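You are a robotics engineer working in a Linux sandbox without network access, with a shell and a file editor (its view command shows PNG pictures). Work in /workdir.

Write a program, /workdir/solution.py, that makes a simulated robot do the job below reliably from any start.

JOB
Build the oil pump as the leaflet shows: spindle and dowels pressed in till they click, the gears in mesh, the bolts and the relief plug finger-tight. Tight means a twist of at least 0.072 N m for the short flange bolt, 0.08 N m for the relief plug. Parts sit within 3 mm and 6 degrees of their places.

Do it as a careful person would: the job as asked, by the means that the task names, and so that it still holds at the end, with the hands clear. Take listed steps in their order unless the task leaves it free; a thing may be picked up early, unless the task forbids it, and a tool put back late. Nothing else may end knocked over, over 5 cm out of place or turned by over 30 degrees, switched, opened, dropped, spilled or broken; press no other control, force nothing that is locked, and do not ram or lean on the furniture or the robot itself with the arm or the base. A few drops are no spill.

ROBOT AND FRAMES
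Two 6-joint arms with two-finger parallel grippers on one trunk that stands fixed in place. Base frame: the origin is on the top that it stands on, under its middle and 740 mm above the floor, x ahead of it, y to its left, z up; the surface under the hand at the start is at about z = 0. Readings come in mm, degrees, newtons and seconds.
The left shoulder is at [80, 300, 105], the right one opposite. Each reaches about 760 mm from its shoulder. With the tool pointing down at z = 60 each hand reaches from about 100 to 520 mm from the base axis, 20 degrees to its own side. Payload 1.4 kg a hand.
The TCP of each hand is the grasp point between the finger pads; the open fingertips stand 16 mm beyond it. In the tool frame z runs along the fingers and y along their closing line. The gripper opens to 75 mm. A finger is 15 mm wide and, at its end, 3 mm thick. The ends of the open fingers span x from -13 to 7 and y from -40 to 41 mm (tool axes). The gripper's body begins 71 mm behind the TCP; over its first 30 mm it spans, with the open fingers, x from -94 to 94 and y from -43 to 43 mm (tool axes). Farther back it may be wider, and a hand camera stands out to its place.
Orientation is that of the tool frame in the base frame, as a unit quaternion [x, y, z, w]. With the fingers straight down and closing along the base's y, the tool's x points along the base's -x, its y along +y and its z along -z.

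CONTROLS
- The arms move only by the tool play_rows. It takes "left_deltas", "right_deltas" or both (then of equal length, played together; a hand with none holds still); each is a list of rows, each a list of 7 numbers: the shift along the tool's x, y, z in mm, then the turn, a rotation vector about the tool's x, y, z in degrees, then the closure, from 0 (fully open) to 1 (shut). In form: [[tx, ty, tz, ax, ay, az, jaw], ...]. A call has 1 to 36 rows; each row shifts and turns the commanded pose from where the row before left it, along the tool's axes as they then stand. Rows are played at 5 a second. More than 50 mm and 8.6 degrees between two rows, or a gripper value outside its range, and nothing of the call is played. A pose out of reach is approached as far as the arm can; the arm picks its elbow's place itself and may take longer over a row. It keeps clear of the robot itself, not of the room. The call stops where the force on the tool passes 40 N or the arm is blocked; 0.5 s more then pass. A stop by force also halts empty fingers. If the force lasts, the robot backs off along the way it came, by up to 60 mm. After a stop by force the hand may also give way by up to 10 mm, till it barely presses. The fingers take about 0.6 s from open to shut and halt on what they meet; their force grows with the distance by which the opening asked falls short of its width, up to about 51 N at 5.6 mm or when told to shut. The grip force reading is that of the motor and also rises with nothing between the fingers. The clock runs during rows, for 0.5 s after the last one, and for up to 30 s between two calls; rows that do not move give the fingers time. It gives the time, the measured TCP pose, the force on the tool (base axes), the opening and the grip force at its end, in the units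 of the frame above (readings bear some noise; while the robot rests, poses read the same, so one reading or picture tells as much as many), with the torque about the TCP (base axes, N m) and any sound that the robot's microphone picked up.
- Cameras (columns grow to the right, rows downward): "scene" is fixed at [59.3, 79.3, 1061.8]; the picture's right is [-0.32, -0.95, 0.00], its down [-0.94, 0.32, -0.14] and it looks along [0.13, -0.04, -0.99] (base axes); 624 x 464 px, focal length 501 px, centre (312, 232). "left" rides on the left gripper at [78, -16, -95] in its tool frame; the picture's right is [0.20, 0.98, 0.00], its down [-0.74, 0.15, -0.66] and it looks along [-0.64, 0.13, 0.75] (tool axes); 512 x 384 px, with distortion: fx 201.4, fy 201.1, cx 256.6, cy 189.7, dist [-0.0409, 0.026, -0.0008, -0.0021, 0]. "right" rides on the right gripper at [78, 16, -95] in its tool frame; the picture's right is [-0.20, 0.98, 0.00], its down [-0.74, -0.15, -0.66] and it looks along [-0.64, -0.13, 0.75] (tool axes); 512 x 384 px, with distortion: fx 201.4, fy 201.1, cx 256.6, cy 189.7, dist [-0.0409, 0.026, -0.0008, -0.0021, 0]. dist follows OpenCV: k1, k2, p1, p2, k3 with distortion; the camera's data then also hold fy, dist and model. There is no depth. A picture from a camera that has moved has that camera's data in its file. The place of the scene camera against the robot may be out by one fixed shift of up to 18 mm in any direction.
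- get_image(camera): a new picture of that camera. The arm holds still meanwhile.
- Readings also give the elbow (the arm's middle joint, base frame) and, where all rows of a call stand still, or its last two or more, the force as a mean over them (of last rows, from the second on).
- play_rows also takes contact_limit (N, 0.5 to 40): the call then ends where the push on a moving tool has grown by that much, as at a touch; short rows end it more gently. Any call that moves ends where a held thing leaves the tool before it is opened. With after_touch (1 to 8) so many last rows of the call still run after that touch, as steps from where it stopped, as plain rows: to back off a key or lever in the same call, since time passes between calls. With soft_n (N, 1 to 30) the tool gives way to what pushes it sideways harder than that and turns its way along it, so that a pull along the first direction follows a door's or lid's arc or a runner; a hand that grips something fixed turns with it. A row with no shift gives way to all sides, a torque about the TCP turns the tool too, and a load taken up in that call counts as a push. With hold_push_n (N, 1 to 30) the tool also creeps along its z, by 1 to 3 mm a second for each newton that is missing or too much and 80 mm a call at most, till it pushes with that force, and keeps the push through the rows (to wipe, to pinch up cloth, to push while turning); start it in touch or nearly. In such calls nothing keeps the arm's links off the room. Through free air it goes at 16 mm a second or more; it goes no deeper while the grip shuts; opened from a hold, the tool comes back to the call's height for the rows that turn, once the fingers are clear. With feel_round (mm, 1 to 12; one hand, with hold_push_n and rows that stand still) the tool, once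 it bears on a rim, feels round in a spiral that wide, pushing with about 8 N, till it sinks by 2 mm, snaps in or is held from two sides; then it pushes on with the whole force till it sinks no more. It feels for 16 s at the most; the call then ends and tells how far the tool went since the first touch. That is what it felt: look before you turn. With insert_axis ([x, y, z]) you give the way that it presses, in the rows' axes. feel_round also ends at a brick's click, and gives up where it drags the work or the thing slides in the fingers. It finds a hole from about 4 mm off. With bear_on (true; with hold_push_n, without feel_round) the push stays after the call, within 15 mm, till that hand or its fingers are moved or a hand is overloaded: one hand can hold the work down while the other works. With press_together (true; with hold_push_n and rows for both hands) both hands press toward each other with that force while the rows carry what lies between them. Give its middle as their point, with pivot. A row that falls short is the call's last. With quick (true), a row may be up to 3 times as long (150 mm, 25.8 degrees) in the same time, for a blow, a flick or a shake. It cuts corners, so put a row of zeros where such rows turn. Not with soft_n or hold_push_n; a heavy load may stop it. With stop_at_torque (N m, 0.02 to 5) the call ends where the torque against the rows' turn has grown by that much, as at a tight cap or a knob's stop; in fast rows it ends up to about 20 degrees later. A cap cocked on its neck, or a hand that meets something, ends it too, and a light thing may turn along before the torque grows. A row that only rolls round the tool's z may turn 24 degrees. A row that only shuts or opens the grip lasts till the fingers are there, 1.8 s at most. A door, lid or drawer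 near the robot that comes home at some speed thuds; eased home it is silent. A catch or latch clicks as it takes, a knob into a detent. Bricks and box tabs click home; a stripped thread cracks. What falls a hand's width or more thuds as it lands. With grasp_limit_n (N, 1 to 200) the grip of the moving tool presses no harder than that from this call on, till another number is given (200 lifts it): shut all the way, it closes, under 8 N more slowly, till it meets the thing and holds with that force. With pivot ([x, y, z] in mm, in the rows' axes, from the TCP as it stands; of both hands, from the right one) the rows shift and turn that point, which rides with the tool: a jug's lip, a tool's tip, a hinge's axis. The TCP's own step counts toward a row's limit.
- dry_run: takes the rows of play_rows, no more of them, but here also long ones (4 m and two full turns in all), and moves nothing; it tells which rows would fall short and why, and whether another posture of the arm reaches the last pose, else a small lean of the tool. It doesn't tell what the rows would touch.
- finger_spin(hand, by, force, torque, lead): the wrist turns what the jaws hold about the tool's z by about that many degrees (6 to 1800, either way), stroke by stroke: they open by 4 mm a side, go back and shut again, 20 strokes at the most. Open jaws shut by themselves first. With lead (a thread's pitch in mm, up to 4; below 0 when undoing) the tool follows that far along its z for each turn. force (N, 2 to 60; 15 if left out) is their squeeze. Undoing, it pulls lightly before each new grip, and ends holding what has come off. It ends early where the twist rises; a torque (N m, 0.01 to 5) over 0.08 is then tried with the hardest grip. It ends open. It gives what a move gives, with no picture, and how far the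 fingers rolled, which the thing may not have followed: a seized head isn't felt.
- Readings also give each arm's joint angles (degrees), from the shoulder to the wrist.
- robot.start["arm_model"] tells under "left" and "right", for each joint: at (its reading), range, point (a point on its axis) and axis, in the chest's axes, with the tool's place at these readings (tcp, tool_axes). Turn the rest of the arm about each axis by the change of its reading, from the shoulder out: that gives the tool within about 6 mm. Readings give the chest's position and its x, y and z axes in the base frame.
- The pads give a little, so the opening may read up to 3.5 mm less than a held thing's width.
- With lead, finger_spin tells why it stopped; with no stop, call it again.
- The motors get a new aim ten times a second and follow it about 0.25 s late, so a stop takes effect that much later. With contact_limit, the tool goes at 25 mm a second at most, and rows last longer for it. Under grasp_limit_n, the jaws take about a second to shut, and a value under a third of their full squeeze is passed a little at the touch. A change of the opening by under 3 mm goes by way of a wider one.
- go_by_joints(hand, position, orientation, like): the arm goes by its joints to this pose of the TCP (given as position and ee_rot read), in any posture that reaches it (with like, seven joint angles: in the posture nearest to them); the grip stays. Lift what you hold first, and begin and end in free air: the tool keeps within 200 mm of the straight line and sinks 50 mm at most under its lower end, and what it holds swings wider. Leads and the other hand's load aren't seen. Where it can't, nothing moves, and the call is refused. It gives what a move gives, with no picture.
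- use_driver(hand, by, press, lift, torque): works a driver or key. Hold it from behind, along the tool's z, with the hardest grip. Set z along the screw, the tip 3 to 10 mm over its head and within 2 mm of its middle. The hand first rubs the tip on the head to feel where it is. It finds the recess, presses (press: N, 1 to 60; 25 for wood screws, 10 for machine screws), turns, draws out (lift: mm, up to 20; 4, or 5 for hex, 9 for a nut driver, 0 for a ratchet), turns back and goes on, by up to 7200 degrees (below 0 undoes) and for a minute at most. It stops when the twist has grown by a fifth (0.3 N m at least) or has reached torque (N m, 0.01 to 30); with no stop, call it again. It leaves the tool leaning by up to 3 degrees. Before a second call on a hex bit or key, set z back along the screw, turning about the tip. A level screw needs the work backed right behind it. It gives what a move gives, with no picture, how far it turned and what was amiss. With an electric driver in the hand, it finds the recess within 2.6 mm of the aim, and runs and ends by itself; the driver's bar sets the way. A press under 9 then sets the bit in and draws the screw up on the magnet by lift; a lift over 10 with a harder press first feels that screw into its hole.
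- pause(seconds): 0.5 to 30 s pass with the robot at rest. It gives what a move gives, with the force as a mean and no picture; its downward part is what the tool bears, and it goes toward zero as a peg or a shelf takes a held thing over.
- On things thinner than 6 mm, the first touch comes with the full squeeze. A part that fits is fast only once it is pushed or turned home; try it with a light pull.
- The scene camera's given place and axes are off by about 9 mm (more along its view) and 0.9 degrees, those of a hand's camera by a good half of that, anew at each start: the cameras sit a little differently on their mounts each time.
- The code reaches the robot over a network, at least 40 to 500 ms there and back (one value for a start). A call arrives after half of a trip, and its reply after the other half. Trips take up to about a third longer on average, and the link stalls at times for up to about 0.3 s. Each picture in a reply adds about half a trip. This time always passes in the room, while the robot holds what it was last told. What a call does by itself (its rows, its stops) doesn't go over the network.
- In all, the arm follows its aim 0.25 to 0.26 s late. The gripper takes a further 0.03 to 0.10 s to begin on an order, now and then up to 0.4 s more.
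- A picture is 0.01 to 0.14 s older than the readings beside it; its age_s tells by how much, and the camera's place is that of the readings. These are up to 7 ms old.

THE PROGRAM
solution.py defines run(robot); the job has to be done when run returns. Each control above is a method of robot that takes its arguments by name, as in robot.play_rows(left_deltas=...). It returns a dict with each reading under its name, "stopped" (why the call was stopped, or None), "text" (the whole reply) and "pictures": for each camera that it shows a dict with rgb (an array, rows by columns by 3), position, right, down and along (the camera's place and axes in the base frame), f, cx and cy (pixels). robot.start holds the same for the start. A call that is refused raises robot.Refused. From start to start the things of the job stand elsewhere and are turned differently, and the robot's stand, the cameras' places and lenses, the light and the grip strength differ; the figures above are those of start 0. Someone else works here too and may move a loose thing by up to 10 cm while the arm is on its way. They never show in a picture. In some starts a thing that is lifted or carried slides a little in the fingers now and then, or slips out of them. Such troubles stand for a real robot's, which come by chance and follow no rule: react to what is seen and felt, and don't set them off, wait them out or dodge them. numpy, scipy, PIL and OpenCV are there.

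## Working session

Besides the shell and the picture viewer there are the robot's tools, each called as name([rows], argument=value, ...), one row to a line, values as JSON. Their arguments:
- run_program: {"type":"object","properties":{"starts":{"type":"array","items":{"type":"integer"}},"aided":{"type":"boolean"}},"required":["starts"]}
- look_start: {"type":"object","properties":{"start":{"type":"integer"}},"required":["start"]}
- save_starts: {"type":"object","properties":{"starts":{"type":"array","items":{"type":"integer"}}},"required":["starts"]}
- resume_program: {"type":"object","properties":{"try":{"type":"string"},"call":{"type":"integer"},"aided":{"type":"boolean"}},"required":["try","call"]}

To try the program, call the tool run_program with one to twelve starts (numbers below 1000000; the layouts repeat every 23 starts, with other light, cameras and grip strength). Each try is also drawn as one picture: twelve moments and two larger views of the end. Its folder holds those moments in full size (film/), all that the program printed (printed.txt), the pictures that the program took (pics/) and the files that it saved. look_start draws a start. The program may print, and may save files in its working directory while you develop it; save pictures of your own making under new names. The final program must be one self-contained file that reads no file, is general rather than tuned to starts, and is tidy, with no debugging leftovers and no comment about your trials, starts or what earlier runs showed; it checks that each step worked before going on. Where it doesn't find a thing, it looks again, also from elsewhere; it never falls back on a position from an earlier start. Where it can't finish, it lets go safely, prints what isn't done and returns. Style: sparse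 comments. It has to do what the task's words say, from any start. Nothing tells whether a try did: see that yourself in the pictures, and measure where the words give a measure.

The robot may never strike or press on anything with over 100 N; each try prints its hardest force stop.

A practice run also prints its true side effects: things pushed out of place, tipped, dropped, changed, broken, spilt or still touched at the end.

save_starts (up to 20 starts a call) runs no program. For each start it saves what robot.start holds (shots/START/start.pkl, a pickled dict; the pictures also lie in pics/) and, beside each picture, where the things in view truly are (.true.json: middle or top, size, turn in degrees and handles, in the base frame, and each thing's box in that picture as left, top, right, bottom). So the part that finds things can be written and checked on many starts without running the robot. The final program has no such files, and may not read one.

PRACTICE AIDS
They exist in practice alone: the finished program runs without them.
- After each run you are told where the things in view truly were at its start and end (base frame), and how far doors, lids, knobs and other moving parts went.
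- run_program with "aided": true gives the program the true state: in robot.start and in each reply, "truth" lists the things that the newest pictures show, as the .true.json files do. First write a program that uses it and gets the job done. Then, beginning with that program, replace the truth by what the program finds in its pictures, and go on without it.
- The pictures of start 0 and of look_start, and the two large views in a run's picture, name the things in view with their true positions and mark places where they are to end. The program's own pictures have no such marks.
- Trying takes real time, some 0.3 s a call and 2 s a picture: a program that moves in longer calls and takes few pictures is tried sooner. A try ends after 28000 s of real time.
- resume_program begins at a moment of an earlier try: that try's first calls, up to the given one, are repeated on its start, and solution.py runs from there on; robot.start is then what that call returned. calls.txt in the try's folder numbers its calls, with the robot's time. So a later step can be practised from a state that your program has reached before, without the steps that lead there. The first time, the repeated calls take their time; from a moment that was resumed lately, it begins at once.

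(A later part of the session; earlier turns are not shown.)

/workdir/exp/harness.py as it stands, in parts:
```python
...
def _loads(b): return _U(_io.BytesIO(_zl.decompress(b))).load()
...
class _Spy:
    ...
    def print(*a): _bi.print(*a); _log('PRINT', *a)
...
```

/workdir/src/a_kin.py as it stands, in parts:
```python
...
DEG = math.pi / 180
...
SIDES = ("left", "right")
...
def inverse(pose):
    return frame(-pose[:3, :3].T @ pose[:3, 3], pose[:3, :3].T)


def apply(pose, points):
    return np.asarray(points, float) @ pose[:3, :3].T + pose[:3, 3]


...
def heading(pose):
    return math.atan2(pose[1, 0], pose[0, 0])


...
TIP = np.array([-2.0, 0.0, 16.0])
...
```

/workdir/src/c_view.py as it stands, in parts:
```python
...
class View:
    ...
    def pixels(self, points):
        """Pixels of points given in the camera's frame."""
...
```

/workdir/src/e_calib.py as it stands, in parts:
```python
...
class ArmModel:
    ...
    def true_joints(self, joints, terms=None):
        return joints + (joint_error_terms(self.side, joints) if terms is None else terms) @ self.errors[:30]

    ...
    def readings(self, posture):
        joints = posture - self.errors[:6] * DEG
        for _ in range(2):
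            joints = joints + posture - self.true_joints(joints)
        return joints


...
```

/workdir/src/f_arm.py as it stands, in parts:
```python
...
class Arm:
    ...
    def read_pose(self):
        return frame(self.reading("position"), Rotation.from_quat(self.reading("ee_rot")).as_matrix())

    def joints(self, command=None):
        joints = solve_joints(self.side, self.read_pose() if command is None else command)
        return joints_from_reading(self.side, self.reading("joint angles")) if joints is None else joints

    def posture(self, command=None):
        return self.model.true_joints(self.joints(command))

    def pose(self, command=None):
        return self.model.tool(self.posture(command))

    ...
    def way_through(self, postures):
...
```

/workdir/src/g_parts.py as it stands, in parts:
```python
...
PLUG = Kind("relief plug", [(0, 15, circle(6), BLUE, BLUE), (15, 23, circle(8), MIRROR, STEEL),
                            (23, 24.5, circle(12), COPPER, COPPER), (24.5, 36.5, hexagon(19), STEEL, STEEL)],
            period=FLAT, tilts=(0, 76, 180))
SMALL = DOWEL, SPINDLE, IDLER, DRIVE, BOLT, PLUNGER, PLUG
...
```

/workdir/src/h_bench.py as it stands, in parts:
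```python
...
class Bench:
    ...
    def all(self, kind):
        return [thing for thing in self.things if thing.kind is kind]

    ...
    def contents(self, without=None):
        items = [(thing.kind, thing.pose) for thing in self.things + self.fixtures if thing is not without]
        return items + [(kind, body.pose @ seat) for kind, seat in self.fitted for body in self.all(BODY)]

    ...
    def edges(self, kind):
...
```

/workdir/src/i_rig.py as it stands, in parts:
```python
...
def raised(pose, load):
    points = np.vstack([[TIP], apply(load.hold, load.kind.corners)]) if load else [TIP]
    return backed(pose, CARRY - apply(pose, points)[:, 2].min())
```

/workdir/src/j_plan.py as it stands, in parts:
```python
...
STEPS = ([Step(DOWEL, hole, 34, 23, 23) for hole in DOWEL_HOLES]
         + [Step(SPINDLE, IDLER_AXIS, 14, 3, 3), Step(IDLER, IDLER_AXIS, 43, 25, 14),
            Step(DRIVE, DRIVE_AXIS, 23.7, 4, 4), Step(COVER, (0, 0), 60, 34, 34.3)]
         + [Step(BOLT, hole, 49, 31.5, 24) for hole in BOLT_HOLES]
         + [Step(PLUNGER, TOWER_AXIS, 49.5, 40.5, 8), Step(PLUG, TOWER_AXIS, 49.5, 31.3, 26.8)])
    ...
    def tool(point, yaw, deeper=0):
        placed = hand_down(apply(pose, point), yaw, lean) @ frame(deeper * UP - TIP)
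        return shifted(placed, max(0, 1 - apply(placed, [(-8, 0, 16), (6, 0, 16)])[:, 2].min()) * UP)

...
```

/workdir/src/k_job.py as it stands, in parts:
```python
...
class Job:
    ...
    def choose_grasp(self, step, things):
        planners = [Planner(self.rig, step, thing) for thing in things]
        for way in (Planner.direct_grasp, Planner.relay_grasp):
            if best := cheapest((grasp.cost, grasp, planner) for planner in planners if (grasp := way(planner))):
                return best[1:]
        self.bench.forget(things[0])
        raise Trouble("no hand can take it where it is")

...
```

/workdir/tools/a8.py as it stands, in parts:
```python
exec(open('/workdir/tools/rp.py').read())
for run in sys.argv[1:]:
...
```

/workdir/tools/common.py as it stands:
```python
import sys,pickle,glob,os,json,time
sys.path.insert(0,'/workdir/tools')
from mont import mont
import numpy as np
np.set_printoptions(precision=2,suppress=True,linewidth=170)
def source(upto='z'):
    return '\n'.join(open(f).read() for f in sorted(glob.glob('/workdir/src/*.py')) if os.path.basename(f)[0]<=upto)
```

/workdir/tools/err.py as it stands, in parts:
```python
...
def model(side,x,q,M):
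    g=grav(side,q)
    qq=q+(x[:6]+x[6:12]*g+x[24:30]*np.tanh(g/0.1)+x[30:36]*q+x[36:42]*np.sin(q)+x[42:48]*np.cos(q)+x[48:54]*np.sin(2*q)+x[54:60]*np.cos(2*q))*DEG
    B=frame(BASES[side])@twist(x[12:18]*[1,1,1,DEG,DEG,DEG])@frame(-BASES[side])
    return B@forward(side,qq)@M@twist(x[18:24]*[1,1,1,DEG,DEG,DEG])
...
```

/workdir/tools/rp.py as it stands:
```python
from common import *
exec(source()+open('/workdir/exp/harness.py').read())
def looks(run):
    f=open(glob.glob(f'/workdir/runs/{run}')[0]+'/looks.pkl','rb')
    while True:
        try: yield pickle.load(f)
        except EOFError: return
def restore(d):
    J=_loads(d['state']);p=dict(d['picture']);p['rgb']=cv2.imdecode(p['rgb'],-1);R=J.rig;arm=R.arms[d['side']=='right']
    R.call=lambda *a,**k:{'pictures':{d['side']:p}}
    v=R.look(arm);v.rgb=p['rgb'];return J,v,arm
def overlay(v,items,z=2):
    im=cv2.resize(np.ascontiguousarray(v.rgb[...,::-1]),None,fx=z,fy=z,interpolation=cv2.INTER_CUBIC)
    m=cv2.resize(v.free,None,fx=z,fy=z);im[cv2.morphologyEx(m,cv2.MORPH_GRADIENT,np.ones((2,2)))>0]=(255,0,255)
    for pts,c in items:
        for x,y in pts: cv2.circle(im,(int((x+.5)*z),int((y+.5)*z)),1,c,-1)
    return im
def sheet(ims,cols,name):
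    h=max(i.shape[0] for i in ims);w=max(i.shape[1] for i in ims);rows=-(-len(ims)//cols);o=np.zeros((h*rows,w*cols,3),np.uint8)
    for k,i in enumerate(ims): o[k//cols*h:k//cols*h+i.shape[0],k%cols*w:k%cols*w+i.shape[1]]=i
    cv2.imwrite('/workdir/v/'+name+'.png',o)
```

```bash
cd /workdir && cat > tools/lk.py <<'E'
# lk.py run cols scale n1 n2 ... : the pictures of those calls, with the known things drawn in
import sys
exec(open('/workdir/tools/rp.py').read())
run,cols,z=sys.argv[1],int(sys.argv[2]),float(sys.argv[3]);want=list(map(int,sys.argv[4:]));ims=[]
for d in looks(run):
    if d['n'] in want:
        J,v,arm=restore(d);items=[]
        for k,p in J.bench.contents():
            c=apply(inverse(v.pose)@p,k.corners if k in SMALL else k.edges.points[::3])
            if (c[:,2]>20).all(): items.append((v.pixels(c)[::(7 if k in SMALL else 1)],(0,255,255)))
        im=overlay(v,items,z);cv2.putText(im,str(d['n']),(5,20),0,.7,(0,0,255),2);ims.append(im)
    if d['n']>=max(want): break
sheet(ims,cols,'lk')
E
cd tools && python lk.py 024_start11 3 1.0 111 124 196 207 210 213
```

```text
(no output)
```

View /workdir/v/lk.png

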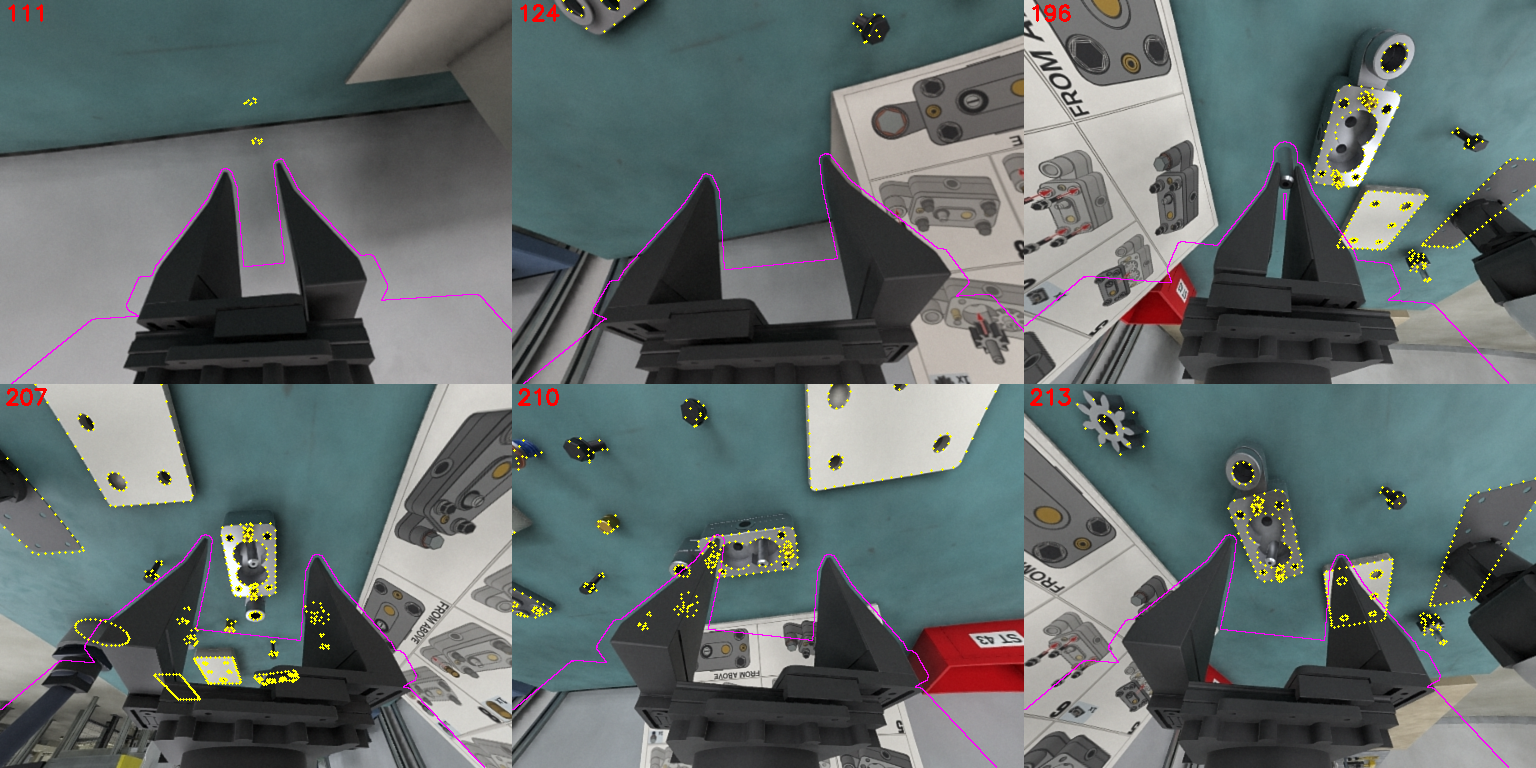

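```bash
cd /workdir && pkill -f t5.py; grep -n -B14 -A8 "slipped from" runs/024_start10/out.txt | head -60 | cut -c1-230; grep -E "choose_grasp|find_again" runs/024_start10/out.txt | tail -14 | cut -c1-200
```

```text
505-> fit bolt 0
506-> pick_up bolt
507- . choose_grasp bolt [bolt<470.1 -157.2 0.0 y45.2 t0.0>] -> [[34.28 right <468.7 -155.8 45.3 y135.2 t0.0> <-2.0 0.0 45.3 y90.0 t0.0>] ] (0.2s)
508-  465 794s L21 tip 161.0 485.0 157.8 y-0 miss -0.0 0.8 -0.1 F 0 0 0 M-0.01 w23.9/0 
509-  467 798s R19 tip 466.5 -155.1 76.6 y135 miss -3.6 2.2 0.6 F -0 -1 0 M0.00 w36.1/0 
510-  469 PIC right 
511- . locate  bolt<470.1 -157.2 0.0 y45.2 t0.0> -> <470.4 -156.4 0.0 y37.0 t0.0> (0.1s)
512- . choose_grasp bolt [bolt<470.4 -156.4 0.0 y37.0 t0.0>] -> [[30.88 right <469.2 -154.8 45.3 y127.0 t0.0> <-2.0 0.0 45.3 y90.0 t0.0>] ] (0.2s)
513-  471 800s R3 tip 468.5 -153.1 75.8 y127 miss -1.9 3.4 -0.2 F -1 1 0 M0.01 w36.1/0 
514-  473 803s R12 tip 468.5 -154.5 27.4 y127 miss -1.9 1.9 -1.9 F -2 -0 -1 M-0.01 w36.1/0 
515-  474 805s R9 tip 469.4 -154.9 25.9 y127 miss -1.0 1.5 -3.4 F 0 -0 -0 M-0.01 w36.1/0 
516-  475 808s R9 tip 469.7 -155.2 28.9 y127 miss -0.8 1.2 -0.4 F 0 0 -0 M-0.02 w36.1/0 
517-  476 809s R1 tip 469.6 -156.0 28.4 y127 miss -0.9 0.5 -0.9 F -3 -0 0 M-0.02 w12.2/51 bolt(463,-159 z0..36 y-80 t1)
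518-  477 811s R8 tip 470.0 -153.9 103.2 y127 miss 0.3 2.0 -1.2 F 0 -1 0 M0.00 w0.0/39 ## stopped in row 8 (right hand): the held thing left the tool; the commanded pose is now the measured one ['stopped in row 8 (right hand): the
519:! pick_up bolt TROUBLE it slipped from the fingers
520:! fit bolt 0 TROUBLE it slipped from the fingers
521:PRINT bolt: it slipped from the fingers
522-  478 812s R2 tip 470.0 -153.9 103.2 y127 miss 0.0 0.0 0.0 F -1 1 1 M-0.03 w0.0/39 
523-  479 813s R1 tip 469.9 -153.7 103.2 y127 miss -0.1 0.2 0.0 F -0 0 0 M-0.04 w14.1/0 
524-> fit bolt 1
525-> pick_up bolt
526-  481 815s R4 tip 447.2 -104.4 107.3 y115 miss 1.6 0.2 -1.7 F -1 -0 1 M0.04 w74.9/0 
527-  482 PIC right 
528-  484 818s R13 tip 417.9 -169.3 108.2 y-160 miss -0.1 1.4 -0.8 F -1 0 -0 M-0.01 w74.9/0 
529-  485 PIC right 
 . find_again bolt [  ] -> None (7.9s)
! choose_grasp bolt [bolt<484.7 -92.8 4.0 y48.2 t80.0>] TROUBLE no hand can take it where it is
 . find_again bolt [  ] -> None (14.1s)
! choose_grasp bolt [bolt<492.0 -87.2 36.0 y-157.4 t0.0>] TROUBLE no hand can take it where it is
 . find_again bolt [  ] -> None (8.8s)
! choose_grasp bolt [bolt<504.7 -62.8 4.0 y-118.8 t80.0>] TROUBLE no hand can take it where it is
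 . find_again bolt [  ] -> None (13.7s)
! choose_grasp bolt [bolt<492.2 -87.6 36.0 y-164.4 t0.0>] TROUBLE no hand can take it where it is
 . find_again bolt [  ] -> None (11.5s)
! choose_grasp bolt [bolt<492.7 -87.9 36.0 y-161.0 t0.0>] TROUBLE no hand can take it where it is
 . find_again bolt [  ] -> None (10.5s)
! choose_grasp bolt [bolt<504.5 -62.8 4.0 y-118.8 t80.0>] TROUBLE no hand can take it where it is
 . find_again bolt [  ] -> None (15.3s)
! choose_grasp bolt [bolt<492.1 -87.4 36.0 y-133.8 t0.0>] TROUBLE no hand can take it where it is
```

```bash
cd /workdir && for s in 4 6 9; do echo "--- $s"; grep -B13 -m1 "TROUBLE the fingers missed" runs/024_start$s/out.txt | cut -c1-210; done; for s in 3 7 8; do echo "--- $s"; grep -B5 "pick_up.*no longer" runs/024_start$s/out.txt | cut -c1-250; done
```

```text
--- 4
> pick_up cover
 . choose_grasp cover [cover<395.7 -351.3 0.0 y94.5 t0.0>] -> [[4.87 right <395.6 -349.3 18.0 y94.5 t0.0> <-2.0 0.0 18.0 y0.0 t0.0>] ] (0.1s)
  213 361s L33 tip 164.3 484.1 151.9 y-0 miss 0.3 1.3 -4.8 F 1 0 0 M0.05 w22.1/0 
  215 365s R14 tip 393.5 -350.0 81.2 y94 miss -2.3 1.2 5.2 F -0 1 -0 M-0.03 w75.0/0 
  217 PIC right 
 . locate  cover<395.7 -351.3 0.0 y94.5 t0.0> -> <395.3 -351.1 -0.2 y94.7 t0.0> (0.2s)
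 . choose_grasp cover [cover<395.4 -351.0 0.0 y94.7 t0.0>] -> [[1.61 right <395.2 -349.0 18.0 y94.7 t0.0> <-2.0 0.0 18.0 y-0.0 t0.0>] ] (0.1s)
  219 367s R3 tip 394.2 -350.0 81.2 y94 miss -1.2 1.0 5.2 F -1 0 0 M0.01 w75.0/0 
  221 371s R14 tip 394.1 -350.8 4.1 y95 miss -1.2 0.2 2.1 F -1 1 -0 M-0.02 w75.0/0 cover(400,-433 z0..15 y94 t0)
  222 373s R9 tip 395.4 -350.6 3.1 y95 miss 0.1 0.3 1.1 F 1 0 -1 M0.01 w75.0/0 
  223 374s R1 tip 395.0 -350.6 3.2 y95 miss -0.3 0.4 1.2 F -0 0 0 M0.01 w0.0/43 
  224 375s R2 tip 394.1 -350.4 3.3 y95 miss -1.0 0.2 0.1 F 1 -1 -0 M0.00 w0.0/42 
  225 377s R1 tip 394.2 -350.2 3.8 y95 miss -0.8 0.4 0.6 F -1 0 0 M0.00 w74.8/0 
! pick_up cover TROUBLE the fingers missed it
--- 6
> pick_up cover
 . choose_grasp cover [cover<393.2 -288.9 0.0 y103.0 t0.0>] -> [[3.41 right <392.8 -287.0 18.0 y103.0 t0.0> <-2.0 0.0 18.0 y-0.0 t0.0>] ] (0.1s)
  229 340s L36 tip 174.6 478.5 158.0 y-8 miss 16.6 -4.2 0.0 F 1 2 2 M-0.03 w22.3/0 
  230 342s L3 tip 158.9 484.2 157.5 y-0 miss 0.9 1.5 -0.5 F -0 0 0 M0.01 w22.3/0 
  232 345s R15 tip 392.1 -288.6 75.7 y103 miss -1.1 0.4 -0.3 F -0 1 0 M-0.03 w75.0/0 
  234 PIC right 
 . locate  cover<393.2 -288.9 0.0 y103.0 t0.0> -> <393.4 -288.4 -0.1 y103.1 t0.0> (0.2s)
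 . choose_grasp cover [cover<393.4 -288.4 0.0 y103.1 t0.0>] -> [[0.26 right <393.0 -286.4 18.0 y103.1 t0.0> <-2.0 0.0 18.0 y-0.0 t0.0>] ] (0.1s)
  236 347s R3 tip 392.2 -288.7 76.3 y103 miss -1.2 -0.3 0.3 F -1 -0 -0 M-0.01 w75.0/0 
  238 351s R14 tip 392.3 -288.2 2.3 y103 miss -1.1 0.2 0.3 F -0 0 -0 M0.02 w75.0/0 cover(446,-360 z0..15 y103 t0)
  239 352s R1 tip 393.5 -288.2 3.1 y103 miss 0.1 0.2 1.1 F -0 -1 -0 M0.00 w0.0/39 
  240 353s R2 tip 392.9 -288.3 3.3 y103 miss -0.6 -0.1 0.2 F -0 1 0 M-0.03 w0.0/39 
  241 354s R1 tip 393.9 -288.3 4.5 y103 miss 0.4 -0.1 1.4 F 0 0 0 M-0.01 w74.7/0 
! pick_up cover TROUBLE the fingers missed it
--- 9
> pick_up relief plug
 . choose_grasp relief plug [relief plug<427.5 40.3 0.0 y43.1 t0.0>] -> [[26.72 left <428.1 42.2 44.5 y73.1 t0.0> <-2.0 0.0 44.5 y30.0 t0.0>] ] (0.3s)
  610 1074s L9 tip 438.6 30.1 76.4 y73 miss 11.1 -10.1 0.4 F -1 1 -1 M0.00 w45.4/0 
  612 PIC left 
 . locate  relief plug<427.5 40.3 0.0 y43.1 t0.0> -> <428.2 40.5 0.0 y38.8 t0.0> (0.1s)
 . choose_grasp relief plug [relief plug<428.2 40.5 0.0 y38.8 t0.0>] -> [[26.36 left <428.9 42.4 44.5 y68.8 t0.0> <-2.0 0.0 44.5 y30.0 t0.0>] ] (0.3s)
  614 1076s L3 tip 428.6 39.6 72.8 y69 miss 0.4 -0.9 -3.2 F 1 -0 -0 M0.02 w45.4/0 
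  616 1080s L12 tip 422.7 49.3 36.3 y69 miss -5.6 8.8 7.8 F 2 -0 2 M0.02 w45.4/0 plug(451,42 z-3..41 y-79 t16)
  617 1082s L9 tip 421.4 43.4 21.9 y69 miss -6.8 2.9 -6.6 F 1 -1 -0 M-0.01 w45.4/0 plug(443,42 z-10..31 y-99 t76)
  618 1085s L9 tip 427.1 40.6 26.7 y69 miss -1.1 0.1 -1.8 F -0 -1 0 M0.01 w45.4/0 
  619 1086s L1 tip 427.4 39.6 27.3 y69 miss -0.8 -1.0 -1.2 F 1 -2 1 M-0.01 w0.0/41 
  620 1087s L2 tip 427.0 39.1 27.3 y69 miss -0.4 -0.5 -0.0 F 0 -2 -0 M0.02 w0.0/40 
  621 1088s L1 tip 427.0 39.3 27.3 y69 miss -0.4 -0.3 -0.0 F 0 1 1 M-0.01 w46.2/0 
! pick_up relief plug TROUBLE the fingers missed it
--- 3
 . find_again dowel [  ] -> None (2.5s)
 . choose_grasp dowel [dowel<121.9 431.8 5.0 y-1.8 t90.0>] -> [[304.04 left <136.9 431.3 17.0 y178.2 t0.0> <15.0 0.0 12.0 y-74.4 t90.0>] ] (3.0s)
  90 170s L17 tip 140.4 432.6 76.4 y178 miss 1.4 1.4 0.4 F 0 1 0 M0.03 w29.6/0 
  92 PIC left 
 . locate  dowel<121.9 431.8 5.0 y-1.8 t90.0> -> None (0.1s)
! pick_up dowel TROUBLE it is no longer where it was
--- 7
> pick_up drive gear
 . choose_grasp drive gear [drive gear<210.8 -33.7 0.0 y27.6 t0.0>] -> [[-1.42 right <210.2 -35.6 58.0 y-107.4 t0.0> <-2.0 0.0 58.0 y-135.0 t0.0>] ] (0.2s)
  175 262s R6 tip 211.4 -33.6 77.0 y-107 miss 0.6 0.1 1.0 F 2 1 0 M-0.02 w34.4/0 drive(288,-22 z-4..40 y127 t90)
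  177 PIC right 
 . locate  drive gear<210.8 -33.7 0.0 y27.6 t0.0> -> None (0.1s)
! pick_up drive gear TROUBLE it is no longer where it was
--- 8
 . find_again bolt [  ] -> None (11.8s)
 . choose_grasp bolt [bolt<292.8 -364.0 4.0 y-66.6 t80.0>] -> [[133.86 right <304.7 -391.4 19.9 y113.4 t30.0> <17.9 0.0 28.7 y-180.0 t50.0>] ] (0.6s)
  370 631s R23 tip 317.9 -422.1 73.3 y116 miss -0.5 1.1 -2.7 F -1 0 -0 M-0.03 w35.9/0 
  372 PIC right 
 . locate  bolt<292.8 -364.0 4.0 y-66.6 t80.0> -> None (0.1s)
! pick_up bolt TROUBLE it is no longer where it was
--
> pick_up relief plug
 . choose_grasp relief plug [relief plug<116.4 -195.7 0.0 y46.3 t0.0>] -> [[29.71 right <114.5 -196.3 44.5 y-163.7 t0.0> <-2.0 0.0 44.5 y150.0 t0.0>] ] (0.4s)
  536 933s R14 tip 116.9 -195.8 76.2 y-164 miss 0.5 -0.1 0.2 F 0 -0 0 M0.02 w45.6/0 plug(186,-242 z-10..31 y-122 t76)
  538 PIC right plug(186,-241 z-10..31 y-122 t76)
 . locate  relief plug<116.4 -195.7 0.0 y46.3 t0.0> -> None (0.1s)
! pick_up relief plug TROUBLE it is no longer where it was
```

```bash
cd /workdir && awk '/=== STEP 10/,/  619 /' runs/024_start9/out.txt | grep -v "^ \." | cut -c1-170 | head -40; cd tools; cat > a9.py <<'E'
exec(open('/workdir/tools/rp.py').read())
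for d in looks('024_start9'):
    if d['n'] in (612,):
        J,v,arm=restore(d);print(v.joints/DEG,arm.joints()/DEG,arm.joints(arm.command)/DEG, J.rig.readings['left_joint angles'])
E
python a9.py
```

```text
=== STEP 10 plunger call 577
> fit plunger 0
> pick_up plunger
  579 1033s L9 tip 418.5 216.2 74.9 y-179 miss -0.6 1.4 -1.1 F -1 -0 -0 M-0.02 w37.0/0 
  581 PIC left 
  583 1035s L3 tip 419.4 215.1 75.3 y-173 miss -0.8 0.7 -0.7 F 0 -1 0 M-0.01 w37.0/0 
  585 1038s L13 tip 418.2 215.9 9.3 y-173 miss -1.9 1.5 -1.7 F -0 1 -0 M-0.04 w37.0/0 
  586 1041s L9 tip 419.7 214.1 10.3 y-173 miss -0.5 -0.4 -0.7 F -0 -0 1 M-0.02 w37.0/0 
  587 1042s L1 tip 420.8 214.2 11.5 y-173 miss 0.6 -0.3 0.5 F -1 1 -2 M-0.04 w14.0/58 plunger(437,218 z0..19 y126 t1)
  588 1044s L8 tip 420.4 213.4 85.0 y-173 miss -0.2 -0.8 -2.5 F 2 -1 1 M-0.01 w14.3/58 plunger(438,218 z72..90 y128 t1)
  590 1048s L9 tip 270.6 125.3 84.4 y-121 miss -0.7 0.5 -3.1 F 1 0 0 M0.00 w14.3/58 plunger(288,129 z71..90 y179 t1)
  592 PIC left 
  594 1051s L6 tip 275.6 101.1 86.8 y-151 miss -0.0 0.6 -0.4 F -1 0 -0 M-0.06 w14.3/58 plunger(293,105 z74..92 y149 t1)
  596 1052s L4 tip 276.8 100.1 71.2 y-151 miss 1.3 -0.3 1.5 F -1 0 -0 M-0.02 w14.3/58 plunger(294,104 z58..77 y149 t1)
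  597 PIC left 
  598 1056s L9 tip 276.7 100.0 64.0 y-151 miss 0.8 -0.4 -0.7 F -0 -0 0 M0.00 w14.3/58 plunger(294,103 z51..69 y149 t1)
  599 1058s L9 tip 276.2 100.3 63.8 y-151 miss 0.3 -0.2 -1.0 F 0 0 -0 M0.02 w14.3/59 plunger(293,104 z51..69 y149 t1)
  600 1060s L5 tip 276.4 99.9 55.6 y-151 miss 0.5 -0.6 1.9 F -1 0 -0 M0.01 w14.3/58 plunger(293,103 z43..62 y149 t1)
  601 1061s L3 tip 276.5 99.6 50.8 y-151 miss 0.5 -0.9 3.1 F -0 1 2 M0.00 w14.3/59 plunger(293,103 z38..56 y149 t1)
  602 1062s L2 tip 276.6 99.8 51.5 y-151 miss 0.1 0.2 0.7 F -0 1 -0 M-0.01 w14.3/58 plunger(293,103 z39..57 y149 t1)
  603 1063s L1 tip 276.6 99.4 52.3 y-151 miss 0.1 -0.2 1.5 F -0 -0 0 M0.02 w25.2/0 plunger(293,104 z8..26 y150 t0)
  604 1065s L5 tip 276.9 99.3 74.6 y-151 miss 0.3 -0.2 -1.4 F 0 -0 0 M0.00 w25.2/0 
> confirm left plunger
  605 PIC left 
  607 1070s L19 tip 220.8 163.7 109.1 y67 miss 1.2 -1.2 0.1 F 0 -2 0 M0.03 w74.5/0 
  608 PIC left 
=== STEP 11 relief plug call 608
> fit relief plug 0
> pick_up relief plug
  610 1074s L9 tip 438.6 30.1 76.4 y73 miss 11.1 -10.1 0.4 F -1 1 -1 M0.00 w45.4/0 
  612 PIC left 
  614 1076s L3 tip 428.6 39.6 72.8 y69 miss 0.4 -0.9 -3.2 F 1 -0 -0 M0.02 w45.4/0 
  616 1080s L12 tip 422.7 49.3 36.3 y69 miss -5.6 8.8 7.8 F 2 -0 2 M0.02 w45.4/0 plug(451,42 z-3..41 y-79 t16)
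  617 1082s L9 tip 421.4 43.4 21.9 y69 miss -6.8 2.9 -6.6 F 1 -1 -0 M-0.01 w45.4/0 plug(443,42 z-10..31 y-99 t76)
  618 1085s L9 tip 427.1 40.6 26.7 y69 miss -1.1 0.1 -1.8 F -0 -1 0 M0.01 w45.4/0 
  619 1086s L1 tip 427.4 39.6 27.3 y69 miss -0.8 -1.0 -1.2 F 1 -2 1 M-0.01 w0.0/41 
[-40.9   49.16  40.54  82.43   2.05 -68.51] [-40.91  49.3   40.02  82.87   1.98 -68.56] [-40.91  49.3   40.02  82.87   1.98 -68.56] [40.9, 49.2, 0.0, 40.3, 82.7, 92.0, -68.6]
```

```bash
cd /workdir && awk '/=== STEP 2/,/=== STEP 3/' runs/024_start9/out.txt | grep -vE "^(>|! fit|PRINT|! pick)" | cut -c1-175 | head -70
```

```text
=== STEP 2 spindle call 107
 . choose_grasp spindle [spindle<104.8 374.0 0.0 y12.3 t0.0>] -> [[27.19 left <104.7 372.0 45.0 y-92.7 t0.0> <-2.0 0.0 45.0 y-105.0 t0.0>] ] (0.2s)
  109 176s L15 tip 106.5 374.9 76.3 y-93 miss 1.6 0.9 0.3 F -1 1 0 M0.00 w31.6/0 
  110 DRY left hand would fall short: row 1, 2 (row 1: the arm would meet the robot's body; short by 7.0 mm and 0.0 degrees; no clear posture reaches the last pose from here)
 . choose_grasp spindle [spindle<104.8 374.0 0.0 y12.3 t0.0>] -> [[36.33 left <105.3 372.0 45.0 y-77.7 t0.0> <-2.0 0.0 45.0 y-90.0 t0.0>] ] (0.2s)
  112 178s L4 tip 106.6 375.0 76.1 y-78 miss 1.7 1.0 0.1 F 1 0 0 M-0.03 w31.6/0 
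  113 DRY left hand would fall short: row 1, 2 (row 1: the arm would meet the robot's body; short by 7.0 mm and 0.0 degrees; no clear posture reaches the last pose from here)
 . choose_grasp spindle [spindle<104.8 374.0 0.0 y12.3 t0.0>] -> [[36.37 left <104.7 374.8 45.1 y-77.7 t10.0> <-7.0 0.0 44.6 y-90.0 t10.0>] ] (0.7s)
  115 181s L4 tip 102.5 380.9 75.0 y-77 miss -0.6 -1.2 -1.0 F 1 -0 -1 M0.01 w31.6/0 
  116 DRY left hand would fall short: row 1, 2 (row 1: the arm would meet the robot's body; short by 10.0 mm and 0.0 degrees; no clear posture reaches the last pose from here)
 . choose_grasp spindle [spindle<104.8 374.0 0.0 y12.3 t0.0>] -> [[36.87 left <104.9 374.8 45.1 y-92.7 t10.0> <-7.0 0.0 44.6 y-104.8 t10.0>] ] (0.7s)
  118 184s L4 tip 106.3 380.8 75.1 y-93 miss 1.1 -1.5 -0.9 F 0 0 0 M0.06 w31.6/0 
  119 DRY left hand would fall short: row 1, 2 (row 1: the arm would meet the robot's body; short by 9.0 mm and 0.0 degrees; no clear posture reaches the last pose from here)
 . choose_grasp spindle [spindle<104.8 374.0 0.0 y12.3 t0.0>] -> [[44.61 left <104.1 377.5 44.7 y-77.7 t20.0> <-11.9 0.0 43.3 y-90.0 t20.0>] ] (0.7s)
  121 186s L5 tip 101.2 390.0 74.8 y-78 miss 0.0 -0.7 -1.2 F 0 0 -0 M-0.03 w31.6/0 
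  122 DRY left hand would fall short: row 1, 2 (row 1: the arm would meet the robot's body; short by 14.0 mm and 0.0 degrees; no clear posture reaches the last pose from here)
 . choose_grasp spindle [spindle<104.8 374.0 0.0 y12.3 t0.0>] -> [[47.35 left <104.5 374.7 45.1 y-62.7 t10.0> <-7.0 0.0 44.6 y-75.2 t10.0>] ] (0.7s)
  124 189s L5 tip 101.7 382.1 75.6 y-63 miss 0.6 0.7 -0.4 F 0 -0 -1 M0.01 w31.6/0 
  125 DRY left hand would fall short: row 1, 2 (row 1: the arm would meet the robot's body; short by 10.0 mm and 0.0 degrees; no clear posture reaches the last pose from here)
 . choose_grasp spindle [spindle<104.8 374.0 0.0 y12.3 t0.0>] -> [[50.16 left <105.0 377.6 44.7 y-92.7 t20.0> <-11.9 0.0 43.3 y-104.1 t20.0>] ] (0.7s)
  127 192s L6 tip 106.3 391.3 75.1 y-93 miss 0.7 0.2 -0.9 F -0 -0 -1 M0.01 w31.6/0 
  128 DRY left hand would fall short: row 1, 2 (row 1: the arm would meet the robot's body; short by 11.0 mm and 0.0 degrees; no clear posture reaches the last pose from here)
 . choose_grasp spindle [spindle<104.8 374.0 0.0 y12.3 t0.0>] -> [[51.97 left <103.2 377.2 44.7 y-62.7 t20.0> <-11.9 0.0 43.3 y-75.9 t20.0>] ] (0.7s)
  130 196s L7 tip 97.0 391.0 73.0 y-63 miss -0.0 1.8 -3.0 F 0 1 -0 M-0.01 w31.6/0 
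  131 DRY left hand would fall short: row 1, 2 (row 1: the arm would meet the robot's body; short by 17.0 mm and 0.0 degrees; no clear posture reaches the last pose from here)
 . choose_grasp spindle [spindle<104.8 374.0 0.0 y12.3 t0.0>] -> [[53.23 left <105.7 374.0 45.1 y177.3 t10.0> <-7.0 0.0 44.6 y164.8 t10.0>] ] (0.7s)
  133 202s L19 tip 112.7 372.3 75.8 y177 miss -0.4 -1.3 -0.2 F -1 -0 0 M0.04 w31.6/0 
  135 PIC left 
 . locate  spindle<104.8 374.0 0.0 y12.3 t0.0> -> <105.2 371.4 0.0 y18.3 t0.0> (0.1s)
 . choose_grasp spindle [spindle<105.2 371.4 0.0 y18.3 t0.0>] -> [[47.20 left <106.0 371.4 45.1 y-176.7 t10.0> <-7.0 0.0 44.6 y164.8 t10.0>] ] (0.7s)
  137 204s L3 tip 112.9 370.9 74.3 y-177 miss -0.5 -0.9 -1.7 F -1 0 1 M-0.01 w31.6/0 
  139 207s L12 tip 102.5 376.6 31.5 y-179 miss -2.7 5.2 2.5 F -1 3 3 M-0.20 w31.6/0 
  140 208s L9 tip 102.5 376.6 31.5 y-179 miss -2.7 5.2 2.5 F -0 3 3 M-0.17 w31.6/0 ## None ["left hand out of reach, approached as far as the arm can: row 1 (row 1: the arm wo
  141 209s L9 tip 102.5 376.6 31.5 y-179 miss -2.7 5.2 2.5 F 0 4 3 M-0.20 w31.6/0 ## None ["left hand out of reach, approached as far as the arm can: row 1 (row 1: the arm wou
  142 210s L9 tip 102.5 376.6 31.5 y-179 miss -2.7 5.2 2.5 F 0 3 3 M-0.19 w31.6/0 ## None ["left hand out of reach, approached as far as the arm can: row 1 (row 1: the arm wou
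  143 211s L9 tip 102.5 376.6 31.5 y-179 miss -2.7 5.2 2.5 F -0 3 3 M-0.20 w31.6/0 ## None ["left hand out of reach, approached as far as the arm can: row 1 (row 1: the arm wo
  144 213s L8 tip 108.4 372.8 72.2 y-177 miss 2.8 -3.7 -3.8 F 0 -0 -0 M-0.05 w31.6/0 
 . choose_grasp spindle [spindle<105.2 371.4 0.0 y18.3 t0.0>] -> [[47.00 left <106.0 371.4 45.1 y-176.7 t10.0> <-7.0 0.0 44.6 y164.8 t10.0>] ] (0.6s)
  146 216s L3 tip 115.5 366.3 73.0 y-174 miss 2.1 -5.5 -3.0 F 0 0 -1 M0.00 w31.6/0 
  147 DRY left hand would fall short: row 2 (row 2: the arm would meet the robot's body; short by 24.0 mm and 0.0 degrees; no clear posture reaches the last pose from here; it
 . choose_grasp spindle [spindle<105.2 371.4 0.0 y18.3 t0.0>] -> [[61.61 left <108.7 371.6 44.7 y-176.7 t20.0> <-11.9 0.0 43.3 y164.1 t20.0>] ] (0.6s)
  149 218s L4 tip 127.4 368.0 71.9 y-174 miss 5.2 -4.3 -4.1 F 0 -0 1 M0.01 w31.6/0 
  150 DRY left hand would fall short: row 2 (row 2: the arm would meet the robot's body; short by 19.0 mm and 0.0 degrees; no clear posture reaches the last pose from here; it
 . choose_grasp spindle [spindle<105.2 371.4 0.0 y18.3 t0.0>] -> [[62.17 left <105.9 374.9 44.7 y-101.7 t20.0> <-11.9 0.0 43.3 y-118.5 t20.0>] ] (0.4s)
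  152 222s L13 tip 112.0 384.4 71.0 y-100 miss 3.4 -3.7 -5.0 F 1 -1 1 M-0.01 w31.6/0 
  153 DRY left hand would fall short: row 1, 2 (row 1: the arm would meet the robot's body; short by 15.0 mm and 0.0 degrees; no clear posture reaches the last pose from here)
 . choose_grasp spindle [spindle<105.2 371.4 0.0 y18.3 t0.0>] -> [[65.69 left <108.7 370.6 44.7 y168.3 t20.0> <-11.9 0.0 43.3 y148.4 t20.0>] ] (0.4s)
  155 228s L19 tip 125.9 363.3 73.3 y171 miss 4.0 -4.6 -2.7 F 1 -0 1 M0.02 w31.6/0 
  157 PIC left 
 . locate  spindle<105.2 371.4 0.0 y18.3 t0.0> -> <106.4 372.0 0.0 y24.3 t0.0> (0.0s)
 . choose_grasp spindle [spindle<106.4 372.0 0.0 y24.3 t0.0>] -> [[55.66 left <110.0 371.6 44.7 y174.3 t20.0> <-11.9 0.0 43.3 y148.4 t20.0>] ] (0.5s)
  159 231s L3 tip 126.8 365.2 72.6 y176 miss 3.4 -5.0 -3.4 F -1 -0 0 M0.00 w31.6/0 
  160 DRY left hand would fall short: row 2 (row 2: the arm would meet the robot's body; short by 9.0 mm and 0.0 degrees; no clear posture reaches the last pose from here; it 
 . choose_grasp spindle [spindle<106.4 372.0 0.0 y24.3 t0.0>] -> [[66.63 left <104.1 374.8 44.7 y-50.7 t20.0> <-11.9 0.0 43.3 y-75.9 t20.0>] ] (0.4s)
  162 237s L22 tip 97.4 380.7 72.0 y-48 miss 1.8 -4.6 -4.0 F -0 0 0 M0.00 w31.6/0 
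  163 DRY left hand would fall short: row 1, 2 (row 1: the arm would meet the robot's body; short by 18.0 mm and 0.0 degrees; no clear posture reaches the last pose from here)
 . choose_grasp spindle [spindle<106.4 372.0 0.0 y24.3 t0.0>] -> [[133.18 left <105.4 378.2 43.9 y-80.7 t30.0> <-16.5 0.0 41.1 y-103.1 t30.0>] ] (1.2s)
  165 241s L6 tip 105.8 393.5 72.4 y-78 miss 3.7 -5.3 -3.6 F -1 1 0 M0.03 w31.6/0 
  166 DRY left hand would fall short: row 1, 2 (row 1: the arm would meet the robot's body; short by 21.0 mm and 0.0 degrees; no clear posture reaches the last pose from here)
 . choose_grasp spindle [spindle<106.4 372.0 0.0 y24.3 t0.0>] -> [[136.34 left <103.8 377.7 43.9 y-65.7 t30.0> <-16.5 0.0 41.1 y-90.0 t30.0>] ] (1.4s)
  168 244s L4 tip 97.2 391.3 71.7 y-64 miss 2.0 -5.4 -4.3 F 0 1 -0 M-0.01 w31.6/0 
  169 DRY left hand would fall short: row 1, 2 (row 1: the arm would meet the robot's body; short by 23.0 mm and 0.0 degrees; no clear posture reaches the last pose from here)
 . choose_grasp spindle [spindle<106.4 372.0 0.0 y24.3 t0.0>] -> [[137.22 left <107.0 378.2 43.9 y-95.7 t30.0> <-16.5 0.0 41.1 y-116.6 t30.0>] ] (1.4s)
  171 248s L7 tip 112.8 393.2 71.1 y-94 miss 3.7 -5.8 -4.9 F -1 -0 0 M0.01 w31.6/0 
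  172 DRY left hand would fall short: row 1, 2 (row 1: the arm would meet the robot's body; short by 13.0 mm and 1.0 degrees; no clear posture reaches the last pose from here)
 . choose_grasp spindle [spindle<106.4 372.0 0.0 y24.3 t0.0>] -> [[145.81 left <102.4 376.8 43.9 y-50.7 t30.0> <-16.5 0.0 41.1 y-76.9 t30.0>] ] (1.4s)
  174 252s L8 tip 88.2 393.0 77.0 y-51 miss -1.0 -0.0 1.0 F 1 1 0 M-0.03 w31.6/0 
  175 DRY left hand would fall short: row 1, 2 (row 1: the arm would meet the robot's body; short by 17.0 mm and 0.0 degrees; no clear posture reaches the last pose from here)
 . choose_grasp spindle [spindle<106.4 372.0 0.0 y24.3 t0.0>] -> [[147.45 left <108.6 377.8 43.9 y-110.7 t30.0> <-16.5 0.0 41.1 y-130.9 t30.0>] ] (1.3s)
  177 257s L11 tip 116.2 397.4 77.1 y-111 miss 0.2 0.1 1.1 F -0 -0 1 M0.00 w31.6/0 
```

```bash
cd /workdir && sed -n 608,618p runs/024_start9/calls.txt | cut -c1-300; cd tools; cat > a9.py <<'E'
exec(open('/workdir/tools/rp.py').read())
J=_loads(open('/workdir/runs/024_start9/state_11_608','rb').read());R=J.rig
g,p=J.choose_grasp(STEPS[11],J.bench.all(PLUG));arm=g.arm
print(arm.model.errors[:6])
post=arm.model.posture(raised(g.pose,None),30,1);print(post/DEG,arm.model.readings(post)/DEG,apply(arm.model.tool(post),TIP))
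for c in arm.way_through([post]): print(arm.joints(c)/DEG,c[:3,3],apply(arm.pose(c),TIP))
for d in looks('024_start9'):
    if d['n'] in (612,):
        J,v,arm=restore(d);print(arm.read_pose()[:3,3]);print(J.bench.leaflet[:3,3],heading(J.bench.leaflet)/DEG)
        sheet([overlay(v,[],1.5)],1,'lk')
E
python a9.py
```

```text
608 1070.5 s get_image
609 1071.4 s dry_run
610 1073.9 s play_rows
611 1074.1 s dry_run
612 1074.2 s get_image
613 1075.1 s dry_run
614 1076.3 s play_rows
615 1076.5 s dry_run
616 1079.6 s play_rows
617 1082.1 s play_rows
618 1084.6 s play_rows
[ 0.95  0.56 -0.5   4.25 -2.63  1.63]
[-39.68  49.64  40.91  89.94  -0.79 -67.2 ] [-40.83  48.68  41.39  85.28   1.98 -68.82] [427.53  40.27  76.  ]
[-49.14  -2.28 102.94  74.68   1.91 -65.74] [266.41 131.13 142.88] [248.87 139.87 120.98]
[-47.76   6.21  92.68  76.45   1.93 -66.25] [296.71 107.51 149.34] [279.48 116.29 127.13]
[-46.37  14.7   82.42  78.21   1.94 -66.76] [327.67  85.9  150.03] [310.73  94.81 127.49]
[-44.99  23.2   72.16  79.98   1.95 -67.28] [358.59  66.89 145.08] [341.91  76.03 122.21]
[-43.6   31.69  61.91  81.75   1.96 -67.79] [388.74  50.99 134.78] [372.27  60.44 111.58]
[-42.22  40.18  51.65  83.51   1.97 -68.3 ] [417.39  38.63 119.51] [401.06  48.42  96.01]
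[-40.83  48.68  41.39  85.28   1.98 -68.82] [443.81  30.12  99.77] [427.53  40.27  76.  ]
[-40.83  48.68  41.39  85.28   1.98 -68.82] [443.81  30.12  99.77] [427.53  40.27  76.  ]
[-40.83  48.68  41.39  85.28   1.98 -68.82] [443.81  30.12  99.77] [427.53  40.27  76.  ]
[454.   20.3 101.3]
[513.11  67.49   0.  ] -80.49999999999999
```

View /workdir/v/lk.png

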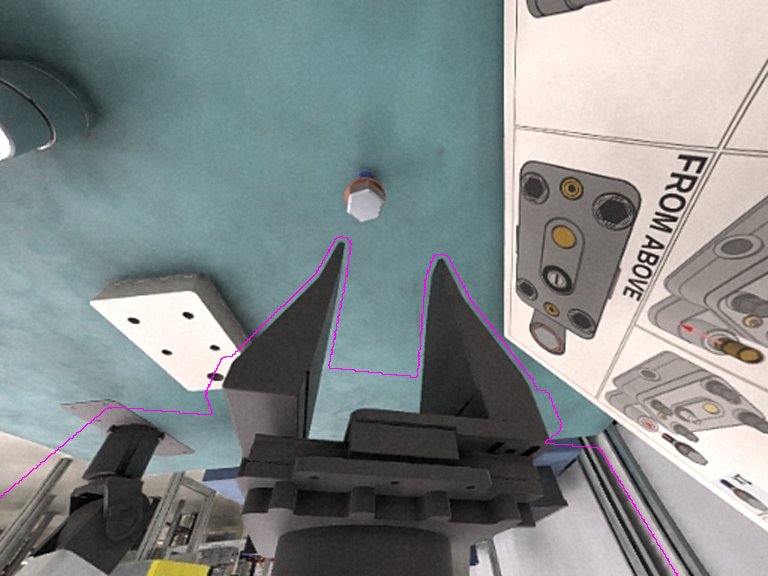

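```bash
cd /workdir/tools; cat > a9.py <<'E'
exec(open('/workdir/tools/rp.py').read())
for s in (3,4,5,6,7,8,9,10,11,14,15,16):
    rows={k:[] for k in SIDES}
    for d in looks('024_start%d'%s):
        J=_loads(d['state'])
        for arm in J.rig.arms: rows[arm.side].append((arm.joints(),arm.joints(arm.command)))
    for arm in J.rig.arms:
        r=np.unique(np.round(np.array([(arm.model.true_joints(c)[3]/DEG,arm.model.true_joints(q)[3]/DEG,q[3]/DEG) for q,c in rows[arm.side]]),0),axis=0)
        print(s,arm.side[0],arm.model.errors[:6],' '.join('%d>%d(%d)'%tuple(x) for x in r[-5:]))
E
python a9.py
```

```text
3 l [ 0.55 -0.1  -0.06  0.17 -0.55 -2.22] 84>83(83) 85>85(84) 85>85(85) 85>86(85) 86>86(85)
3 r [-0.05 -0.18 -0.41 -4.15  0.09 -2.47] 73>74(78) 75>75(79) 78>78(82) 79>79(83) 80>79(83)
4 l [ 0.58  0.12  0.25  0.85  0.2  -2.52] 83>83(82) 84>83(82) 84>84(83) 85>85(84) 86>86(85)
4 r [-0.31  0.31  0.07 -2.08  0.49 -0.16] 81>81(83) 82>83(84) 83>84(86) 84>84(86) 85>85(87)
5 l [-0.18  0.19 -0.75 -3.3   1.08 -2.3 ] 81>81(84) 82>83(86) 83>83(86) 84>83(87) 84>84(87)
5 r [-0.08 -0.37 -0.17 -0.87 -2.38 -1.43] 82>82(83) 83>83(84) 84>84(84) 84>84(85) 85>85(85)
6 l [-0.31  0.47  0.12  0.57  2.46  1.38] 85>85(84) 86>85(84) 86>86(85) 86>86(86) 89>89(88)
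6 r [ 0.31  0.1   0.32 -0.04 -1.03 -2.25] 84>84(83) 84>84(84) 85>84(84) 85>85(85) 86>85(85)
7 l [ 0.12 -0.05 -0.13 -0.84  0.88  1.99] 84>83(84) 84>84(84) 84>84(85) 85>85(86) 85>86(87)
7 r [-0.39  0.38 -0.57  1.75  1.07  0.4 ] 84>84(82) 85>84(82) 85>84(83) 85>85(83) 87>87(85)
8 l [ 0.29  0.5  -0.27 -2.13 -3.42 -4.37] 83>84(85) 83>84(86) 84>84(85) 84>84(86) 86>86(88)
8 r [-0.29  0.37 -0.46 -0.42 -1.44 -0.83] 82>82(82) 83>83(83) 84>83(84) 84>84(84) 85>85(85)
9 l [ 0.95  0.56 -0.5   4.26 -2.63  1.63] 88>88(83) 89>88(83) 89>88(84) 89>89(84) 91>89(85)
9 r [-0.93  0.08  0.55  3.09  1.18  1.3 ] 85>85(82) 86>86(82) 86>86(83) 88>87(84) 88>88(84)
10 l [ 0.39 -0.21  0.03 -1.41 -0.52  0.47] 82>82(83) 82>83(84) 83>84(85) 84>83(85) 84>84(85)
10 r [-0.35  0.27 -0.36 -2.5   1.73 -0.35] 83>83(85) 83>83(86) 83>84(86) 84>83(86) 84>84(86)
11 l [ 0.03 -0.27 -0.34 -4.47 -2.73  1.23] 82>81(85) 82>81(86) 82>82(86) 84>83(88) 84>84(88)
11 r [-0.37  0.22 -0.19  0.29 -2.1   2.3 ] 84>83(83) 84>84(83) 84>84(84) 84>85(84) 85>85(84)
14 l [ 0.76  0.22 -0.03 -0.64 -2.02  5.77] 82>82(82) 83>83(83) 84>84(84) 84>85(85) 86>86(87)
14 r [-0.13 -0.32 -0.64 -5.99  0.27  2.87] 78>79(84) 79>79(85) 79>80(85) 81>81(86) 81>81(87)
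15 l [ 0.55  0.4  -0.1   5.21 -0.48  0.88] 88>88(82) 88>88(83) 89>89(83) 90>90(84) 92>91(86)
15 r [-0.12  0.2   0.07 -0.11  1.32 -2.3 ] 82>81(81) 82>82(82) 83>83(83) 84>84(83) 84>84(84)
16 l [ 0.59  0.4  -0.33  1.79 -0.84  0.89] 84>84(82) 85>85(83) 86>86(84) 87>87(85) 88>88(86)
16 r [-0.42  0.48 -0.03 -0.4   0.46 -0.17] 79>79(79) 82>81(82) 82>82(82) 83>83(83) 84>84(84)
```

```bash
cd /workdir/tools; cat > a9.py <<'E'
exec(open('/workdir/tools/rp.py').read())
for s in (9,15,16):
    rows={k:[] for k in SIDES}
    for d in looks('024_start%d'%s):
        J=_loads(d['state'])
        for arm in J.rig.arms: rows[arm.side].append((d['n'],arm.joints(),arm.joints(arm.command)))
    for arm in J.rig.arms:
        last=None
        for n,q,c in rows[arm.side]:
            if arm.model.true_joints(c)[3]/DEG>86.5 and (last is None or abs(last-q).max()>.01): print(s,arm.side[0],n,arm.model.true_joints(q)/DEG,(q-c)/DEG)
            last=q
print([ (j['range']) for j in J.rig.readings['arm_model']['left']['joints']] if 'joints' in J.rig.readings['arm_model']['left'] else J.rig.readings['arm_model']['left'])
E
python a9.py
```

```text
9 l 7 [   7.69    7.46   94.41   87.29   38.77 -102.  ] [-0.2  -0.35 -0.18  0.74 -0.25  0.39]
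9 l 10 [ 27.7   -7.12 103.49  87.76 -29.26  57.52] [-0.09  0.13 -0.11  0.14  0.22 -0.13]
9 l 28 [ 72.45 -21.51 111.36  88.63  -2.67 109.6 ] [-0.18 -0.1   0.01 -0.23  0.07 -0.05]
9 l 193 [-57.7   36.36  66.02  89.39 -26.54  52.88] [-0.21 -0.61  0.1  -1.83  0.45 -0.16]
9 l 612 [-39.76  50.27  39.54  87.56  -0.79 -66.94] [ 0. -0.  0.  0. -0.  0.]
9 l 625 [-33.55  42.78  46.13  88.04  -0.48 -86.48] [-0.23  0.54 -0.36 -1.32  0.02  0.37]
9 l 628 [-34.65  41.5   47.88  88.61  -0.72  -0.49] [ 0.  0. -0.  0.  0. -0.]
9 l 631 [-35.86  41.65  47.    88.35  -0.93  85.53] [ 0.05 -0.54  0.49 -1.02  0.08 -0.22]
9 r 55 [ -72.7   -21.23  112.19   87.39    1.68 -106.68] [ 0.07  0.65 -0.47 -0.24  0.26  0.03]
15 l 7 [   7.61    7.29   95.13   87.64   41.21 -102.4 ] [ 0.08 -0.31  0.13  0.13 -0.2   0.7 ]
15 l 10 [ 27.31  -7.44 103.83  88.64 -26.81  56.94] [-0.23  0.01 -0.19  0.05  0.39  0.08]
15 l 28 [ 72.39 -21.09 111.07  89.73  -0.54 108.84] [-0.18  0.51 -0.69 -0.1  -0.19 -0.04]
15 l 85 [ 32.43   5.77 123.01  87.78  -5.44   9.19] [-0.02 -0.08 -0.35  0.08  0.59 -0.12]
15 l 95 [-60.18  43.6   59.36  88.06 -27.14  55.79] [ 0.  0. -0.  0. -0. -0.]
15 l 722 [-82.58  41.23  48.75  91.45  -1.16   7.56] [-0.24 -0.23 -0.13 -0.27 -0.04  0.27]
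16 l 110 [  3.12  53.25  36.45  87.02  -0.49 115.01] [-0.07 -0.29 -0.01 -0.03 -0.13 -0.3 ]
16 l 227 [ -77.04   49.47   41.01   87.81   -0.55 -102.36] [-0.19 -0.23 -0.43  0.27  0.2   0.67]
16 l 548 [-22.17  50.74  40.2   88.41  -0.38  82.9 ] [-0.12 -0.06 -0.41 -0.03  0.18 -0.2 ]
{'at': [0.39, 25.75, 0.0, 75.55, 79.86, 89.83, 0.32], 'range': [[-148.0, 173.0], [-88.0, 118.0], [0.0, 0.0], [2.0, 175.0], [-88.0, 88.0], [2.0, 178.0], [-118.0, 118.0]], 'point': [[60.0, 300.0, -40.9], [80.0, 299.8, 0.0], [80.0, 299.8, 0.0], [194.7, 299.1, 237.8], [446.7, 297.3, 248.6], [484.7, 297.1, 173.9], [444.5, 297.3, 139.4]], 'axis': [[0.0, 0.0, -1.0], [0.0068, 1.0, 0.0], [0.0, 0.0, 0.0], [0.0068, 1.0, 0.0], [0.0068, 1.0, 0.0], [0.9998, -0.0068, -0.0202], [0.0202, 0.0028, 0.9998]], 'slides': [False, False, False, False, False, False, False], 'tcp': [397.8, 296.9, 9.3], 'tool_axes': [[-0.9998, 0.0012, 0.0202], [0.0011, 1.0, -0.0029], [-0.0202, -0.0028, -0.9998]]}
```

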